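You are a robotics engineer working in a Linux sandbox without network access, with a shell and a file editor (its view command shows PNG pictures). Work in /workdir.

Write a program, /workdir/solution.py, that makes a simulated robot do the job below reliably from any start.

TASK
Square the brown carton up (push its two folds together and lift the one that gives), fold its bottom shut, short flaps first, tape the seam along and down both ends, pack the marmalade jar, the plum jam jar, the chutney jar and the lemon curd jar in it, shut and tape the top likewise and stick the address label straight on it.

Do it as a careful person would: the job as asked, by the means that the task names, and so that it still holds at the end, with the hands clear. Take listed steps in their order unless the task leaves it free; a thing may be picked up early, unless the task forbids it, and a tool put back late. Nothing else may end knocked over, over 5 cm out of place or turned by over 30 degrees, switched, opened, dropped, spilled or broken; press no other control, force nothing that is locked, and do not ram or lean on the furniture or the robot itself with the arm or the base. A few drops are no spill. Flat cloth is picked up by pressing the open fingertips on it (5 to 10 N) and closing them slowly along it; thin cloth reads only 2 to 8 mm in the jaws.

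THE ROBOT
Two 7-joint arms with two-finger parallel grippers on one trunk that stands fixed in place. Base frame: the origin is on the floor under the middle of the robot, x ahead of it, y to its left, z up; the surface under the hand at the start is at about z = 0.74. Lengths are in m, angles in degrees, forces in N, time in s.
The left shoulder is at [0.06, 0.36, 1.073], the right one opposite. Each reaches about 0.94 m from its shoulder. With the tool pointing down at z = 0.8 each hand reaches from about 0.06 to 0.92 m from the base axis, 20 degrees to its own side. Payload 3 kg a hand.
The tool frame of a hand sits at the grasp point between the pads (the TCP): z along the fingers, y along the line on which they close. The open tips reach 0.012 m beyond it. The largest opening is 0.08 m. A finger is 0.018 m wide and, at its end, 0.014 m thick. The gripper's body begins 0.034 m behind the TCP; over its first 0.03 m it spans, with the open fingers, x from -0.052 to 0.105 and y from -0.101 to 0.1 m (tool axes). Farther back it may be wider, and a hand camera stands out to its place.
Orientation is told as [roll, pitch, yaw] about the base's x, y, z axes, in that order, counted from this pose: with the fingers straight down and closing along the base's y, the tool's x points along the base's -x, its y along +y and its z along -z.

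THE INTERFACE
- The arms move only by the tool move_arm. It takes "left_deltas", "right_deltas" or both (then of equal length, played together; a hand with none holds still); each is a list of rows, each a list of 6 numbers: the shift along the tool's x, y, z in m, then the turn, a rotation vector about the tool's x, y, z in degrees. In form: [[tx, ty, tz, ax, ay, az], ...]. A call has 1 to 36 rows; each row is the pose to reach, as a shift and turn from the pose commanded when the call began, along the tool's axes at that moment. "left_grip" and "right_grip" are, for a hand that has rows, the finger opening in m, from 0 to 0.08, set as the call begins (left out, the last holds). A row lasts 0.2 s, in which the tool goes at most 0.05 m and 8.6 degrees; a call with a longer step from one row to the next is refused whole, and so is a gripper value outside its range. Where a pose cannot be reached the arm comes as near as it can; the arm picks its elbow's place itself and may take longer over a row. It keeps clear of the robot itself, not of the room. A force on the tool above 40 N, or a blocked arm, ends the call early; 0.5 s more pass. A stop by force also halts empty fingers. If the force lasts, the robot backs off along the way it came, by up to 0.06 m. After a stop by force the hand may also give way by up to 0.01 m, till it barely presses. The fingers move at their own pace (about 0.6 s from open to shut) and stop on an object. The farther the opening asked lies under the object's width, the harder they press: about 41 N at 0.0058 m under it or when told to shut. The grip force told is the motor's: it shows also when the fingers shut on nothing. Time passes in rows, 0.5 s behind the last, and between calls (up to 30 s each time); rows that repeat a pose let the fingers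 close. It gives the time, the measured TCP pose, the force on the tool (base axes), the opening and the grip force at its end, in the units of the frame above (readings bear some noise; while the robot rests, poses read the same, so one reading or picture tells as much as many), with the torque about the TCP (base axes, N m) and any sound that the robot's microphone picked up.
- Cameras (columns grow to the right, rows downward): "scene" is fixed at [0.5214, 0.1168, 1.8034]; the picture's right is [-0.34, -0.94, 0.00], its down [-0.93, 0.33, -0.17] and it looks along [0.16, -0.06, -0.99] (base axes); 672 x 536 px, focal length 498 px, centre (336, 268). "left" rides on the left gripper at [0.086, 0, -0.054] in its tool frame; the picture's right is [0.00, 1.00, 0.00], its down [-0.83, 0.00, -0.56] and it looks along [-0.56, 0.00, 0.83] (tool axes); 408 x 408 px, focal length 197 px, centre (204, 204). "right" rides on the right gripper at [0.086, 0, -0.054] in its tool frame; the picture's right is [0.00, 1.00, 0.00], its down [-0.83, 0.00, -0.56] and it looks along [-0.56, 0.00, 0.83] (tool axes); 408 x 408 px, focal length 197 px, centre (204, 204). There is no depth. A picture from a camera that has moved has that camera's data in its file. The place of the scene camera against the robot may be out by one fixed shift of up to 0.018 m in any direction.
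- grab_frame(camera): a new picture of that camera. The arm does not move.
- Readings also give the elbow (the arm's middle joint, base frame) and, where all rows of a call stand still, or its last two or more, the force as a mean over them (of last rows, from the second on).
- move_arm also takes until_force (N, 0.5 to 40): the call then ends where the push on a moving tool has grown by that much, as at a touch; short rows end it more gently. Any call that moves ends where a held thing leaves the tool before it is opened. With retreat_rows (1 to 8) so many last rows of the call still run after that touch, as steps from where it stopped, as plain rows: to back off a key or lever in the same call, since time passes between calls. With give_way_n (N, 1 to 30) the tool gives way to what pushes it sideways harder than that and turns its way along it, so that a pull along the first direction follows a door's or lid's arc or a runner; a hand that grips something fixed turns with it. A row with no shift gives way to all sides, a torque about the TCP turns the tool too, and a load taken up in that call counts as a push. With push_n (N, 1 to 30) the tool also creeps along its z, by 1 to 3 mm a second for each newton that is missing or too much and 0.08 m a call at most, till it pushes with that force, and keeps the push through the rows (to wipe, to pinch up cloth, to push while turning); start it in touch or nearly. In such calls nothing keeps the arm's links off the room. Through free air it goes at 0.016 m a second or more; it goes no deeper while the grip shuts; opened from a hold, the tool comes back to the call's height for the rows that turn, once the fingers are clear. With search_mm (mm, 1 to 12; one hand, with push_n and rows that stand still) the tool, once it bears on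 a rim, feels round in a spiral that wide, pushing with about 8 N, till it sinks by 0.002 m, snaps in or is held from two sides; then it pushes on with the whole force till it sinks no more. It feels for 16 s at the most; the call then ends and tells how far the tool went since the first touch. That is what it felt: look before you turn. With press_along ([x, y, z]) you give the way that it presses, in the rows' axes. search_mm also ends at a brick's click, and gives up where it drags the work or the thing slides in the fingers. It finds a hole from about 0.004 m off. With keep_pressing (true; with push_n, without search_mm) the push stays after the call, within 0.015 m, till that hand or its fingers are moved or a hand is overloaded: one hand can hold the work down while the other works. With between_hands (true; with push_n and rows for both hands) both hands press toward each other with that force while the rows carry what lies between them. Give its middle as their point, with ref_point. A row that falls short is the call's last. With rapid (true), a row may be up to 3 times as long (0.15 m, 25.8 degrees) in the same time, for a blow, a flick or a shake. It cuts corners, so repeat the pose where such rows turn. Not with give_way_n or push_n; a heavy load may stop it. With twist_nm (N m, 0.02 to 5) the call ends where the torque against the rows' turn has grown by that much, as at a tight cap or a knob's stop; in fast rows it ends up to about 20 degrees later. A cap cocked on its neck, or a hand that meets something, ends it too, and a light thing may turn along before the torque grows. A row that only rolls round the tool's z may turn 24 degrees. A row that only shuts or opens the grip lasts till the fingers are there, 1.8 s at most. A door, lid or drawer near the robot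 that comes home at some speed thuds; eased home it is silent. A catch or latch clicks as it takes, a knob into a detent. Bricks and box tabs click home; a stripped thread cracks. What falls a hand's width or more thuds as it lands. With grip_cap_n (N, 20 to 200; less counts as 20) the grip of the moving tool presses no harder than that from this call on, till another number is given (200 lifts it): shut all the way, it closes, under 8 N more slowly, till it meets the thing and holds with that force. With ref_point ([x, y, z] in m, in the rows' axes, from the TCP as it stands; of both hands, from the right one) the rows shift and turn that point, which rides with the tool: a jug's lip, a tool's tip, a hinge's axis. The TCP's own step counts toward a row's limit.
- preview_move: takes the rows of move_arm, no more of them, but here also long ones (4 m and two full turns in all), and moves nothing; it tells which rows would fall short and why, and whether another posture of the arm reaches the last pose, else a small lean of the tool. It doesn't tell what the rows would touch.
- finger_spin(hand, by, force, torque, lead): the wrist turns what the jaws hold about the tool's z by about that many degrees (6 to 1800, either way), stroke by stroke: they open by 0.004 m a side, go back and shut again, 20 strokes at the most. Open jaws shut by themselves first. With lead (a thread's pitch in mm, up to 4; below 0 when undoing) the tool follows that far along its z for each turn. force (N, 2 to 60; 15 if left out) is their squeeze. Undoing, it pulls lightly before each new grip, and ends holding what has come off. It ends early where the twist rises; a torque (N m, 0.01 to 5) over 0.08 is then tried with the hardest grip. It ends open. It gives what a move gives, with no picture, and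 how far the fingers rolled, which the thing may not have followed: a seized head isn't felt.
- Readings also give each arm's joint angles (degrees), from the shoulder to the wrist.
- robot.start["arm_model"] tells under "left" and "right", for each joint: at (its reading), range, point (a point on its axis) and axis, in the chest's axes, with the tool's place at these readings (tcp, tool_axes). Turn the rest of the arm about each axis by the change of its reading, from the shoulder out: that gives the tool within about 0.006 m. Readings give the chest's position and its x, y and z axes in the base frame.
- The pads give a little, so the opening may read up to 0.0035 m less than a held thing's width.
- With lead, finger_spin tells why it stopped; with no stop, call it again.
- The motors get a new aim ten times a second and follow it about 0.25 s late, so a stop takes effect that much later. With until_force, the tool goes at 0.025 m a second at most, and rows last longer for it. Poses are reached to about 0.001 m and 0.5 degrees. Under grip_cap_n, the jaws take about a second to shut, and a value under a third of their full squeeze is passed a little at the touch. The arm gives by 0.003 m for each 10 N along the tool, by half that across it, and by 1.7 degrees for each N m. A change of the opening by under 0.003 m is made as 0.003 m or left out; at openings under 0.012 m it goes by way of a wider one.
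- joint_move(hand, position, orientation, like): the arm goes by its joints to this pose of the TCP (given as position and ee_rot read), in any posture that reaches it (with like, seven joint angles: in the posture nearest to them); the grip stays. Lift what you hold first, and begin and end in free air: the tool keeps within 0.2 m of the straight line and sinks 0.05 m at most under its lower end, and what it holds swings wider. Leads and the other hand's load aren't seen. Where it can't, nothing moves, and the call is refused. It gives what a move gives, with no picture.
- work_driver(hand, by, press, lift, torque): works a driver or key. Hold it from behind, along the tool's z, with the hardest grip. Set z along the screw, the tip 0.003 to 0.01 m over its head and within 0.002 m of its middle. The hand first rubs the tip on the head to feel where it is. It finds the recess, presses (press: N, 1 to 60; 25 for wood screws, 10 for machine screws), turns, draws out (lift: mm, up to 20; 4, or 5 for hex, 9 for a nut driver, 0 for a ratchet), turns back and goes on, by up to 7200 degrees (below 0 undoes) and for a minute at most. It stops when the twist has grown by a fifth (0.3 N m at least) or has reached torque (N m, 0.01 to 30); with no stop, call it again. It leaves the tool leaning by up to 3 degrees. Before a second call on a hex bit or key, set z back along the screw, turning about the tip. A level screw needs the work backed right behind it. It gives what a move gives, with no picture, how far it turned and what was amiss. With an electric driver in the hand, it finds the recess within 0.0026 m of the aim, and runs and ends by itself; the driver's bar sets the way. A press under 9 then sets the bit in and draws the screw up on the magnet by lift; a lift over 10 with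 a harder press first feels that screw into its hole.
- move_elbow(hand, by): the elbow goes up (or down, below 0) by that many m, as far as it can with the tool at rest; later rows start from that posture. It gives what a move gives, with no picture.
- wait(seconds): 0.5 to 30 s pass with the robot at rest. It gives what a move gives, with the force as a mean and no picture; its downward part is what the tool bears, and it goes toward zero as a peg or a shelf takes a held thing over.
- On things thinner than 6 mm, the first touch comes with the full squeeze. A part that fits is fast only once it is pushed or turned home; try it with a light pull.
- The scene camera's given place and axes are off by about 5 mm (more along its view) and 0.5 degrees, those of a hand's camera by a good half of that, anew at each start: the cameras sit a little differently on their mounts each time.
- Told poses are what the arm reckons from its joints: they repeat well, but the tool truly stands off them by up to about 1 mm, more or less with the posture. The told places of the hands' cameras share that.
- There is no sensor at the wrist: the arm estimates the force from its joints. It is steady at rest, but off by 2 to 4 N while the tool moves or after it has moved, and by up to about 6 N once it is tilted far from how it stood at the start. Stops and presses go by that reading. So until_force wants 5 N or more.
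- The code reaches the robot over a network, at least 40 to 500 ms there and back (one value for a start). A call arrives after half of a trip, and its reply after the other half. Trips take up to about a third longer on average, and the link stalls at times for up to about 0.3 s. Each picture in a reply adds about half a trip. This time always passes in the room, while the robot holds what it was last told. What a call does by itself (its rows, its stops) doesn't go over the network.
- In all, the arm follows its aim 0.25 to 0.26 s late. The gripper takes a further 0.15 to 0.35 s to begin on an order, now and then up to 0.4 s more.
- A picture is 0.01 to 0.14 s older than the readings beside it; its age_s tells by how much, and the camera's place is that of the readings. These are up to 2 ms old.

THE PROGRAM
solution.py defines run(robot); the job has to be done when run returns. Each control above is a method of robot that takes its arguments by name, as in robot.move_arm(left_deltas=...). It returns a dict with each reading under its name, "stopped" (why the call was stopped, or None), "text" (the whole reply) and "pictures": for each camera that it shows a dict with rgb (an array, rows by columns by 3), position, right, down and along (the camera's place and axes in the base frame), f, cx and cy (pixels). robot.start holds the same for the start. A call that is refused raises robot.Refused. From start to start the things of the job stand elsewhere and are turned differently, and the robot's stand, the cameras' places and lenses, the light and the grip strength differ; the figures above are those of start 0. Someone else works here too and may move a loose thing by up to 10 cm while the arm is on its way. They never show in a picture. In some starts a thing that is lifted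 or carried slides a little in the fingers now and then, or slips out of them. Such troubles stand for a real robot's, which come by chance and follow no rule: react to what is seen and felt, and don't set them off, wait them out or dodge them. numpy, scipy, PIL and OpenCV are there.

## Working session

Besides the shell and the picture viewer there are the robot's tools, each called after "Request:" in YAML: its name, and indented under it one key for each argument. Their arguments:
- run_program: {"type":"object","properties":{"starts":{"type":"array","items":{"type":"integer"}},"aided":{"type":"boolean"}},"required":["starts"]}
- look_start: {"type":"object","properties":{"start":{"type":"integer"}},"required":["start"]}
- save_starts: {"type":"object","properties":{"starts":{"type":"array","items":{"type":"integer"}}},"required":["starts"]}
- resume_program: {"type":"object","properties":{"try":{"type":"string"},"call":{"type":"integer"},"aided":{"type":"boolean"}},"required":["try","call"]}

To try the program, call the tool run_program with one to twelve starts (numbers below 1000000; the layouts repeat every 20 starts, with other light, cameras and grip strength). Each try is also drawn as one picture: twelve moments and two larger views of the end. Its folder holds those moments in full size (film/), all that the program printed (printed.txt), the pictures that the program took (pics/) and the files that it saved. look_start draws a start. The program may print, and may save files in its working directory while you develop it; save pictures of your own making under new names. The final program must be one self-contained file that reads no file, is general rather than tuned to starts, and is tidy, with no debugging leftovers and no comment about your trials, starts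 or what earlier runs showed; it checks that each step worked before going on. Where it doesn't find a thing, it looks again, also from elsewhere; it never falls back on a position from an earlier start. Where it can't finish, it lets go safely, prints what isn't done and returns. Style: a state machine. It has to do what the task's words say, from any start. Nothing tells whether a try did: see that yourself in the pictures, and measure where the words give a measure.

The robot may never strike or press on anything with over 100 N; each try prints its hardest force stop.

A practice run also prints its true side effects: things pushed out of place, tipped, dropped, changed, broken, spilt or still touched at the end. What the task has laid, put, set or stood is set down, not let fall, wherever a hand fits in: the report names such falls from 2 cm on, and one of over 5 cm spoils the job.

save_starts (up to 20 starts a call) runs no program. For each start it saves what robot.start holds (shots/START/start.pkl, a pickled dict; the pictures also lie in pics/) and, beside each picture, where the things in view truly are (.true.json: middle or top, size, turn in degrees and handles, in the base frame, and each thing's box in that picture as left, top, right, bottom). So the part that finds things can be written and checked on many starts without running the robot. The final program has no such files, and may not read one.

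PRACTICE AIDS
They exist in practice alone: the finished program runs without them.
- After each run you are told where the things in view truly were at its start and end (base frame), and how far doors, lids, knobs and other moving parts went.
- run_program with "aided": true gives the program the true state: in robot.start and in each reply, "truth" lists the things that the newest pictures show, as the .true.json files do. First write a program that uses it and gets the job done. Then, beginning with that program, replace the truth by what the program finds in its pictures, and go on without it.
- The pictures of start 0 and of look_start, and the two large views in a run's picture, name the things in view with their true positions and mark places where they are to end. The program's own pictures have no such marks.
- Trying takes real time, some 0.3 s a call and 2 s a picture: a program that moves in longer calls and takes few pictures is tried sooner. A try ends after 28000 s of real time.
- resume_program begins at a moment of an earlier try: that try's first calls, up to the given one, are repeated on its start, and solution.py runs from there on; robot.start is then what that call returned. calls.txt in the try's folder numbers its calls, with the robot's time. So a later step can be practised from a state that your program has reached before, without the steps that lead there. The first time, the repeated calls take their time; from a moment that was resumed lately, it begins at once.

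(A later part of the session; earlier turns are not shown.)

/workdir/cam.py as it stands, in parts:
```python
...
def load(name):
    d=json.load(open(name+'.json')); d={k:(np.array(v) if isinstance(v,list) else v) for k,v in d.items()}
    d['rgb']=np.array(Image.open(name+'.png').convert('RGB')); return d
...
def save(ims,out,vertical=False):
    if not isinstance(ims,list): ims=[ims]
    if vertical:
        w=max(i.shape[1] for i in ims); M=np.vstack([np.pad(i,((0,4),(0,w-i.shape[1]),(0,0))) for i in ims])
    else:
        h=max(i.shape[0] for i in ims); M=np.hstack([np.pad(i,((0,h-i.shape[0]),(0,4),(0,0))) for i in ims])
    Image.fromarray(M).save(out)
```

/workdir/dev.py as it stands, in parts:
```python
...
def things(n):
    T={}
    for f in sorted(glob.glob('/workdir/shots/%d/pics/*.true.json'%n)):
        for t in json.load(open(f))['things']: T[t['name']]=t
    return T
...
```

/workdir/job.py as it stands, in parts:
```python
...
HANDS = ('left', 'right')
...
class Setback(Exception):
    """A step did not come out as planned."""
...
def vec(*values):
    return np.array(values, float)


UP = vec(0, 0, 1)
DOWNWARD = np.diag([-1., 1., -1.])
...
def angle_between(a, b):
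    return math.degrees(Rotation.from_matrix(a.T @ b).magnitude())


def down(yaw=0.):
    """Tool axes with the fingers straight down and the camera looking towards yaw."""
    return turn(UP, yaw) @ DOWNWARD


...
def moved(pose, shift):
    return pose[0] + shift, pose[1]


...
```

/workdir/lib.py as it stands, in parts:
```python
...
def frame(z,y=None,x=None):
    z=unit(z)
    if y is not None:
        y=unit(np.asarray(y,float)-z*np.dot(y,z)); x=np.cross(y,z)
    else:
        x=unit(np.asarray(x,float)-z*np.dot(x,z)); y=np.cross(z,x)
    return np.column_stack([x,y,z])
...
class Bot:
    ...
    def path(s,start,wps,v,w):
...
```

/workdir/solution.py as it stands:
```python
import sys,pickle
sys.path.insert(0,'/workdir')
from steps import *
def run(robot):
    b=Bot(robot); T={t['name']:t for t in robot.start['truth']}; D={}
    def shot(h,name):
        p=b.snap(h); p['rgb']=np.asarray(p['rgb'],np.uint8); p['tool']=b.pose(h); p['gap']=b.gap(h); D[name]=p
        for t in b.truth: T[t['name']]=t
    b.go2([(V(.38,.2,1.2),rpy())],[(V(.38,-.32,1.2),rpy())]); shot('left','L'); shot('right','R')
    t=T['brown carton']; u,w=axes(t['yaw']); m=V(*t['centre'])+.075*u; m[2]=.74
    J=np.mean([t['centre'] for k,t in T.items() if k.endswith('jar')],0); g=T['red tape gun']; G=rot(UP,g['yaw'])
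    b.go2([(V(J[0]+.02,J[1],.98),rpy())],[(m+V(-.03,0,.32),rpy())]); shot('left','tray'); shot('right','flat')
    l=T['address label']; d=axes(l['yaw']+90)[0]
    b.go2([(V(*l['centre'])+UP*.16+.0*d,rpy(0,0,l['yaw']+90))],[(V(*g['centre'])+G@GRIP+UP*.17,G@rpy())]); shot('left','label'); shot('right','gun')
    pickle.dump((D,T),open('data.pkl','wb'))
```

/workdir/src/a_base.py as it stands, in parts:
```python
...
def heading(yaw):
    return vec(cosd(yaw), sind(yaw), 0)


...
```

```bash
cd /workdir && ls runs; ls runs/052_start20 runs/052_start20/pics; cat shots/5/pics/000_scene.true.json | python3 -c "
import json,sys
for t in json.load(sys.stdin)['things']: print(t)"
```

```text
002_start6
003_start6
004_start5
005_start5
006_start5
007_start5
008_start5
009_start5
010_start5
011_start5
012_start5
013_start5
014_start5
015_start5
016_start5
017_start5
018_start5
019_start5
020_start5
021_start5
022_start5
023_start5
024_start5
025_start5
026_start5
027_start5
028_start5
029_start5
030_start5
031_start5
032_start5
033_start5
034_start5
035_start5
036_start5
037_start5
038_start5
039_start5
040_start5
041_start5
042_start5
043_start5
044_start5
045_start5
046_start5
047_start5
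048_start5
049_start5
050_start5
051_start5
052_start20
052_start21
052_start22
052_start23
runs/052_start20:
calls.txt
film
film.png
pics
printed.txt
solution.py

runs/052_start20/pics:
000_left.json
000_left.png
000_right.json
000_right.png
000_scene.json
000_scene.png
002_left.json
002_left.png
003_right.json
003_right.png
{'name': 'brown carton', 'centre': [0.498, -0.186, 0.742], 'size': [0.21, 0.101, 0.004], 'yaw': -77.0, 'tilt': 0, 'foot_top_z': [0.74, 0.743]}
{'name': 'marmalade jar', 'centre': [0.458, 0.146, 0.771], 'size': [0.047, 0.047, 0.054], 'yaw': -103.0, 'tilt': 0, 'foot_top_z': [0.744, 0.798], 'box': [225, 147, 253, 182]}
{'name': 'brown carton inside', 'top': [0.454, -0.196, 0.818], 'size': [0.198, 0.138], 'yaw': -77.0}
{'name': 'plum jam jar', 'centre': [0.456, 0.064, 0.771], 'size': [0.047, 0.047, 0.054], 'yaw': -94.0, 'tilt': 0, 'foot_top_z': [0.744, 0.798], 'box': [235, 175, 263, 212]}
{'name': 'chutney jar', 'centre': [0.54, 0.145, 0.771], 'size': [0.047, 0.047, 0.054], 'yaw': -85.0, 'tilt': 0, 'foot_top_z': [0.744, 0.798], 'box': [267, 138, 293, 173]}
{'name': 'lemon curd jar', 'centre': [0.538, 0.063, 0.771], 'size': [0.047, 0.047, 0.054], 'yaw': -76.0, 'tilt': 0, 'foot_top_z': [0.744, 0.798], 'box': [279, 165, 305, 202]}
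{'name': 'address label', 'centre': [0.644, 0.118, 0.815], 'size': [0.076, 0.114, 0.0], 'yaw': -87.0, 'tilt': 0, 'foot_top_z': [0.814, 0.816], 'box': [300, 116, 370, 155]}
{'name': 'brown carton back top flap', 'centre': [0.617, -0.312, 0.751], 'handles': [[0.646, -0.306, 0.751]], 'moves': 'turns', 'axis': [-0.22, 0.98, 0.0], 'pivot': [0.58, -0.321, 0.751], 'now': 0.0, 'shut_open': [90.0, 0.0], 'box': [357, 284, 474, 401]}
{'name': 'carton leaflet', 'centre': [0.861, -0.288, 0.873], 'size': [0.42, 0.193, 0.265], 'yaw': -82.0, 'tilt': 0, 'foot_top_z': [0.74, 1.005], 'box': [421, 80, 672, 415]}
{'name': 'brown carton right top flap', 'centre': [0.62, -0.343, 0.744], 'handles': [[0.649, -0.336, 0.744]], 'moves': 'turns', 'axis': [0.22, -0.97, 0.03], 'pivot': [0.583, -0.351, 0.744], 'now': -0.0, 'shut_open': [90.0, 0.0], 'box': [436, 378, 471, 401]}
{'name': 'brown carton back wall', 'centre': [0.531, -0.332, 0.751], 'moves': 'turns', 'axis': [-0.98, -0.22, 0.0], 'pivot': [0.554, -0.434, 0.749], 'now': 178.0, 'shut_open': [90.0, 0.0], 'box': [302, 302, 436, 440]}
{'name': 'label feeder', 'centre': [0.67, 0.12, 0.777], 'size': [0.12, 0.118, 0.075], 'yaw': -87.0, 'tilt': 0, 'foot_top_z': [0.74, 0.815], 'box': [309, 107, 386, 185]}
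{'name': 'brown carton front top flap', 'centre': [0.584, -0.166, 0.742], 'handles': [[0.613, -0.16, 0.742]], 'moves': 'turns', 'axis': [0.22, -0.98, 0.0], 'pivot': [0.547, -0.175, 0.742], 'now': 0.0, 'shut_open': [90.0, 0.0], 'box': [344, 231, 391, 303]}
{'name': 'brown carton right wall', 'centre': [0.538, -0.362, 0.744], 'moves': 'turns', 'axis': [-0.98, -0.22, 0.0], 'pivot': [0.521, -0.288, 0.743], 'now': 2.0, 'shut_open': [90.0, 0.0], 'box': [382, 405, 434, 439]}
{'name': 'brown carton left top flap', 'centre': [0.574, -0.138, 0.748], 'handles': [[0.603, -0.131, 0.748]], 'moves': 'turns', 'axis': [-0.22, 0.97, -0.03], 'pivot': [0.537, -0.146, 0.748], 'now': 0.0, 'shut_open': [90.0, 0.0], 'box': [307, 230, 390, 303]}
{'name': 'brown carton left wall', 'centre': [0.491, -0.156, 0.748], 'moves': 'turns', 'axis': [-0.98, -0.22, 0.0], 'pivot': [0.508, -0.23, 0.749], 'now': 2.0, 'shut_open': [90.0, 0.0], 'box': [259, 246, 353, 330]}
```

```bash
cd /workdir && python3 - <<'E'
from PIL import Image
fs=['runs/052_start20/pics/002_left.png','runs/052_start20/pics/003_right.png','runs/052_start21/pics/002_left.png','runs/052_start21/pics/003_right.png','runs/052_start22/pics/002_left.png','runs/052_start22/pics/003_right.png','runs/052_start23/pics/002_left.png','runs/052_start23/pics/003_right.png']
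o=Image.new('RGB',(408*4,816))
for i,f in enumerate(fs): o.paste(Image.open(f).convert('RGB'),(408*(i%4),408*(i//4)))
o.save('v/a.png')
E
python3 - <<'E'
import sys; sys.path.insert(0,'/workdir')
from dev import *
for n in range(20):
    T=things(n); c=T['brown carton']; u=heading(c['yaw']); m=vec(*c['centre'])+.075*u
    def f(k):
        t=T.get(k); return '%.2f %5.2f %4.0f'%(t['centre'][0],t['centre'][1],t['yaw']) if t else '-'*15
    tr=[k for k in T if 'tray' in k]
    print('%2d'%n,'flat %.2f %5.2f %4.0f'%(m[0],m[1],c['yaw']),'| gun',f('red tape gun'),'| tray',f(tr[0]) if tr else '','| feed',f('label feeder'),'| leaf',f('carton leaflet'),[k for k in T if not any(s in k for s in('carton','jar','label','gun','tray'))])
E
```

```text
 0 flat 0.72 -0.25  -79 | gun --------------- | tray 0.65  0.19 -107 | feed --------------- | leaf --------------- []
 1 flat 0.52 -0.21 -115 | gun --------------- | tray 0.47  0.16  111 | feed --------------- | leaf --------------- ['orange t-shirt']
 2 flat 0.50 -0.21 -103 | gun --------------- | tray 0.41  0.10   -3 | feed 0.62  0.09  -64 | leaf 0.82 -0.27  -74 ['orange t-shirt']
 3 flat 0.53 -0.27  -95 | gun --------------- | tray  | feed --------------- | leaf 0.86 -0.25  -88 []
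 4 flat 0.52 -0.30 -104 | gun --------------- | tray  | feed 0.68  0.03  -96 | leaf --------------- []
 5 flat 0.51 -0.26  -77 | gun --------------- | tray  | feed 0.67  0.12  -87 | leaf 0.86 -0.29  -82 []Traceback (most recent call last):
  File "<stdin>", line 4, in <module>
KeyError: 'brown carton'
```

View /workdir/v/a.png

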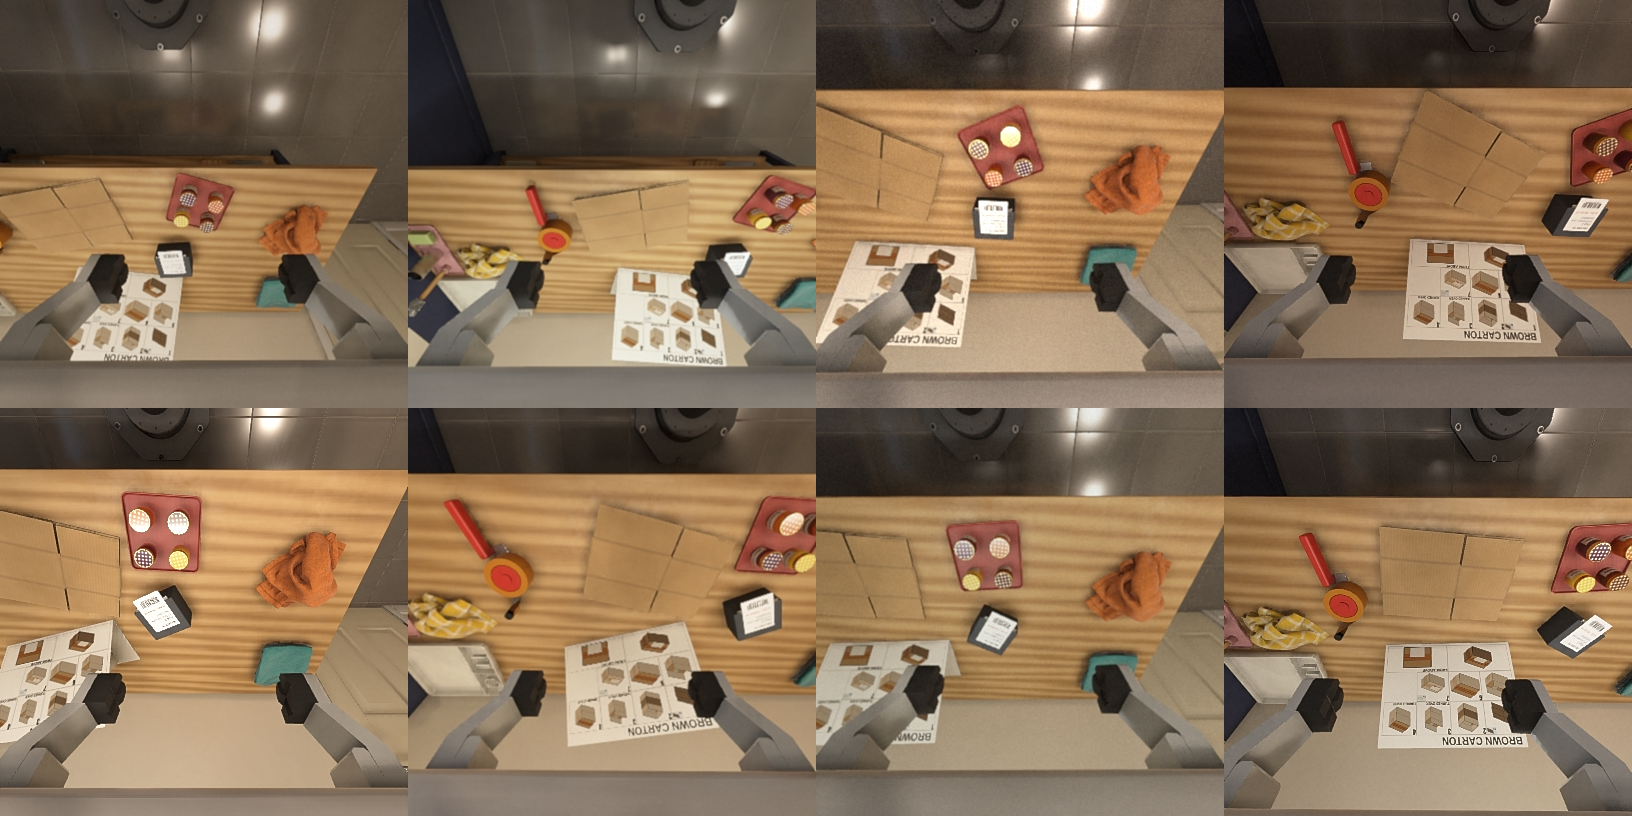

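```bash
cd /workdir && cat runs/052_start2?/printed.txt | tail -20; cat runs/052_start21/calls.txt; python3 - <<'E'
import json,glob
for n in range(20):
    S={}
    for f in sorted(glob.glob('/workdir/shots/%d/pics/*.true.json'%n)):
        S[f.split('_')[-1][:1]]=[t['name'].replace('brown carton','C') for t in json.load(open(f))['things'] if 'flap' not in t['name'] and 'wall' not in t['name'] and 'jar' not in t['name']]
    print(n,S)
E
```

```text
                                                                            ~^^^^^^^^^^^^^^^^
KeyError: 'red tape gun'
Traceback (most recent call last):
  File "solution.py", line 11, in run
    J=np.mean([t['centre'] for k,t in T.items() if k.endswith('jar')],0); g=T['red tape gun']; G=rot(UP,g['yaw'])
                                                                            ~^^^^^^^^^^^^^^^^
KeyError: 'red tape gun'
Traceback (most recent call last):
  File "solution.py", line 11, in run
    J=np.mean([t['centre'] for k,t in T.items() if k.endswith('jar')],0); g=T['red tape gun']; G=rot(UP,g['yaw'])
                                                                            ~^^^^^^^^^^^^^^^^
KeyError: 'red tape gun'
1 1.8 s move_arm
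2 1.8 s grab_frame
3 1.9 s grab_frame
0 {'l': ['C', 'C inside', 'address label', 'red tray'], 'r': ['C', 'C inside', 'address label', 'red tray'], 's': ['C', 'C inside', 'address label', 'red tray']}
1 {'l': ['C', 'C inside', 'address label', 'orange t-shirt', 'red tray'], 'r': ['C', 'C inside', 'address label', 'orange t-shirt', 'red tray'], 's': ['C', 'C inside', 'address label', 'orange t-shirt', 'red tray']}
2 {'l': ['C', 'C inside', 'address label', 'red tray', 'label feeder', 'carton leaflet', 'orange t-shirt'], 'r': ['C', 'C inside', 'address label', 'red tray', 'label feeder', 'carton leaflet', 'orange t-shirt'], 's': ['C', 'C inside', 'address label', 'red tray', 'label feeder', 'carton leaflet', 'orange t-shirt']}
3 {'l': ['C', 'C inside', 'address label', 'carton leaflet'], 'r': ['C', 'C inside', 'address label', 'carton leaflet'], 's': ['C', 'C inside', 'address label', 'carton leaflet']}
4 {'l': ['C', 'C inside', 'address label', 'label feeder'], 'r': ['C', 'C inside', 'address label', 'label feeder'], 's': ['C', 'C inside', 'address label', 'label feeder']}
5 {'l': ['C', 'C inside', 'address label', 'carton leaflet', 'label feeder'], 'r': ['C', 'C inside', 'address label', 'carton leaflet', 'label feeder'], 's': ['C', 'C inside', 'address label', 'carton leaflet', 'label feeder']}
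6 {'l': ['C inside', 'address label', 'carton leaflet', 'label feeder', 'orange t-shirt', 'red tray', 'red tape gun'], 'r': ['C inside', 'address label', 'carton leaflet', 'label feeder', 'orange t-shirt', 'red tray', 'red tape gun'], 's': ['C inside', 'address label', 'carton leaflet', 'label feeder', 'orange t-shirt', 'red tray', 'red tape gun']}
7 {'l': ['C inside', 'address label', 'label feeder', 'red tray', 'orange t-shirt'], 'r': ['C inside', 'address label', 'label feeder', 'red tray', 'orange t-shirt'], 's': ['C inside', 'address label', 'label feeder', 'red tray', 'orange t-shirt']}
8 {'l': ['C inside', 'address label', 'label feeder', 'carton leaflet', 'orange t-shirt'], 'r': ['C inside', 'address label', 'label feeder', 'carton leaflet', 'orange t-shirt'], 's': ['C inside', 'address label', 'label feeder', 'carton leaflet', 'orange t-shirt']}
9 {'l': ['C', 'C inside', 'address label', 'carton leaflet', 'label feeder'], 'r': ['C', 'C inside', 'address label', 'carton leaflet', 'label feeder'], 's': ['C', 'C inside', 'address label', 'carton leaflet', 'label feeder']}
10 {'l': ['C inside', 'address label', 'label feeder', 'carton leaflet', 'red tape gun'], 'r': ['C inside', 'address label', 'label feeder', 'carton leaflet', 'red tape gun'], 's': ['C inside', 'address label', 'label feeder', 'carton leaflet', 'red tape gun']}
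11 {'l': ['C inside', 'address label', 'label feeder', 'red tape gun', 'carton leaflet'], 'r': ['C inside', 'address label', 'label feeder', 'red tape gun', 'carton leaflet'], 's': ['C inside', 'address label', 'label feeder', 'red tape gun', 'carton leaflet']}
12 {'l': ['C', 'C inside', 'address label', 'label feeder', 'carton leaflet', 'red tape gun'], 'r': ['C', 'C inside', 'address label', 'label feeder', 'carton leaflet', 'red tape gun'], 's': ['C', 'C inside', 'address label', 'label feeder', 'carton leaflet', 'red tape gun']}
13 {'l': ['C', 'C inside', 'address label', 'red tray', 'orange t-shirt'], 'r': ['C', 'C inside', 'address label', 'red tray', 'orange t-shirt'], 's': ['C', 'C inside', 'address label', 'red tray', 'orange t-shirt']}
14 {'l': ['C', 'C inside', 'address label', 'red tray', 'orange t-shirt', 'carton leaflet'], 'r': ['C', 'C inside', 'address label', 'red tray', 'orange t-shirt', 'carton leaflet'], 's': ['C', 'C inside', 'address label', 'red tray', 'orange t-shirt', 'carton leaflet']}
15 {'l': ['C inside', 'address label', 'orange t-shirt', 'carton leaflet', 'label feeder'], 'r': ['C inside', 'address label', 'orange t-shirt', 'carton leaflet', 'label feeder'], 's': ['C inside', 'address label', 'orange t-shirt', 'carton leaflet', 'label feeder']}
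16 {'l': ['C inside', 'address label', 'carton leaflet', 'label feeder'], 'r': ['C inside', 'address label', 'carton leaflet', 'label feeder'], 's': ['C inside', 'address label', 'carton leaflet', 'label feeder']}
17 {'l': ['C', 'C inside', 'address label', 'label feeder', 'red tray', 'orange t-shirt', 'carton leaflet'], 'r': ['C', 'C inside', 'address label', 'label feeder', 'red tray', 'orange t-shirt', 'carton leaflet'], 's': ['C', 'C inside', 'address label', 'label feeder', 'red tray', 'orange t-shirt', 'carton leaflet']}
18 {'l': ['C inside', 'address label', 'carton leaflet', 'orange t-shirt', 'label feeder'], 'r': ['C inside', 'address label', 'carton leaflet', 'orange t-shirt', 'label feeder'], 's': ['C inside', 'address label', 'carton leaflet', 'orange t-shirt', 'label feeder']}
19 {'l': ['C inside', 'address label', 'carton leaflet', 'orange t-shirt'], 'r': ['C inside', 'address label', 'carton leaflet', 'orange t-shirt'], 's': ['C inside', 'address label', 'carton leaflet', 'orange t-shirt']}
```

```bash
cd /workdir && cat > src/e_arms.py <<'E'


# ---------------------------------------------------------------- the two arms

class Arms:
    """Moves the hands through poses given in the base frame. A pose is (position, axes)."""

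    def __init__(self, robot):
        self.robot = robot
        self.reading = robot.start
        self.aim = {hand: self.pose(hand) for hand in HANDS}

    def pose(self, hand):
        axes = Rotation.from_euler('xyz', self.reading[hand + '_ee_rot'], degrees=True).as_matrix() @ DOWNWARD
        return vec(*self.reading[hand + '_position']), axes

    def gap(self, hand):
        return self.reading[hand + '_finger_gap']

    def force(self, hand):
        return vec(*self.reading[hand + '_ft_force'])

    def heard(self, sound):
        return any('heard' in line and sound in line for line in self.reading['text'].splitlines())

    def accept(self, *hands):
        """Go on from where the hands have come to."""
        for hand in hands:
            self.aim[hand] = self.pose(hand)

    def divide(self, paths, step, twist):
        """Cuts the paths into rows, so that the hands pass their n-th poses together."""
        rows = {hand: [] for hand in paths}
        last = {hand: self.aim[hand] for hand in paths}
        for leg in range(max(map(len, paths.values()))):
            goal = {hand: path[min(leg, len(path) - 1)] for hand, path in paths.items()}
            count = math.ceil(max(max(np.linalg.norm(goal[hand][0] - last[hand][0]) / step,
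                                      angle_between(last[hand][1], goal[hand][1]) / twist, .1) for hand in paths))
            for hand in paths:
                (start, axes), (end, final) = last[hand], goal[hand]
                swing = Rotation.from_matrix(axes.T @ final).as_rotvec()
                rows[hand] += [(start + (end - start) * share, axes @ Rotation.from_rotvec(swing * share).as_matrix())
                               for share in np.arange(1, count + 1) / count]
            last = goal
        return rows

    def move(self, paths, grips=None, step=.045, twist=8, **options):
        """Follows the paths. Returns True if a touch that was asked for ended the move."""
        rows = self.divide(paths, step, twist)
        grips = {hand + '_grip': float(gap) for hand, gap in (grips or {}).items() if gap is not None}
        for first in range(0, len(next(iter(rows.values()))), 36):
            batch = {hand: poses[first:first + 36] for hand, poses in rows.items()}
            deltas = {hand + '_deltas': [self.delta(hand, pose) for pose in poses] for hand, poses in batch.items()}
            self.reading = self.robot.move_arm(**deltas, **grips, **options)
            grips = {}
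            if self.reading['stopped']:
                self.accept(*HANDS)
                if 'until_force' in options:
                    return True
                raise Setback(self.reading['stopped'])
            for hand, poses in batch.items():
                self.aim[hand] = poses[-1]
                if 'push_n' in options:
                    self.accept(hand)
                elif any(key.startswith(hand + ' hand out of reach') for key in self.reading):
                    self.accept(hand)
                    (place, axes), (wanted, final) = self.aim[hand], poses[-1]
                    if np.linalg.norm(place - wanted) > .005 or angle_between(axes, final) > 3:
                        raise Setback(f'the {hand} hand cannot reach {np.round(wanted, 2)}')
        return False

    def delta(self, hand, pose):
        start, axes = self.aim[hand]
        return [*(axes.T @ (pose[0] - start)).tolist(),
                *Rotation.from_matrix(axes.T @ pose[1]).as_rotvec(degrees=True).tolist()]

    def go(self, hand, *poses, grip=None, **options):
        return self.move({hand: poses}, {hand: grip}, **options)

    def both(self, left, right, grips=(None, None), **options):
        return self.move({'left': left, 'right': right}, dict(zip(HANDS, grips)), **options)

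    def grip(self, hand, gap, rows=4, **options):
        self.go(hand, *[self.aim[hand]] * rows, grip=gap, **options)
        return self.gap(hand)

    def press(self, hand, force, *poses, **options):
        """Bears down with a force, on the spot or along a path."""
        downward = (self.aim[hand][1].T @ -UP).tolist()
        self.go(hand, *(poses or [self.aim[hand]] * 4), push_n=force, press_along=downward, **options)

    def touch(self, hand, direction, travel, force=5, step=.0025):
        """Feels its way along a direction. Returns True at a touch."""
        return self.go(hand, moved(self.aim[hand], direction * travel), step=step, until_force=force)
E
cat > spy.py <<'E'


# ==== development harness (not part of the program)
import pickle as _pk, traceback as _tb
class _Spy:
    def __init__(s,r):
        s.r=r; s.start=r.start; s.Refused=r.Refused; s.log=[]; s.last=r.start; s.T={t['name']:t for t in r.start.get('truth') or []}; s.tag=''
    def __getattr__(s,k):
        f=getattr(s.r,k)
        def g(**a):
            x=f(**a)
            if k!='preview_move' and k!='grab_frame': s.last=x
            if k=='move_arm' and x['stopped'] and 'until_force' not in a: print('   STOP',x['t'],x['stopped'][:150])
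            if k=='grab_frame':
                T={t['name']:t for t in x.get('truth') or []}; s.T=T; h=a['camera']
                s.log.append(dict(cam=h,t=s.last['t'],truth=T,tag=s.tag,pos=list(x['pictures'][h]['position']),reading={q:v for q,v in s.last.items() if q.startswith(('left_','right_'))}))
                _pk.dump(s.log,open('log.pkl','wb'))
            return x
        return g
E
cat >> dev.py <<'E'
def solution(tail):
    open('/workdir/solution.py','w').write(open('/workdir/job.py').read()+open('/workdir/spy.py').read()+tail)
def records(d):
    L=pickle.load(open(d+'/log.pkl','rb')); fs=[f[:-5] for f in sorted(glob.glob(d+'/pics/*.json'),key=lambda f:int(f.split('/')[-1].split('_')[0])) if not f.split('/')[-1].startswith('000') and not f.endswith('.true.json')]
    for e,f in zip(L,fs): e['file']=f
    return L
E
python3 - <<'E'
from dev import *
solution('''
def run(robot):
    robot=_Spy(robot); a=Arms(robot)
    def snap(*hs):
        for h in hs: robot.grab_frame(camera=h)
    a.both([(vec(.38,.2,1.2),down())],[(vec(.38,-.32,1.2),down())]); snap('left','right')
    a.both([(vec(.47,.15,1.0),down())],[(vec(.47,-.22,1.05),down())]); snap('left','right')
    a.both([(vec(.6,.15,1.0),down())],[(vec(.45,-.52,1.0),down())]); snap('left','right')
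''')
E
```

```text
(no output)
```

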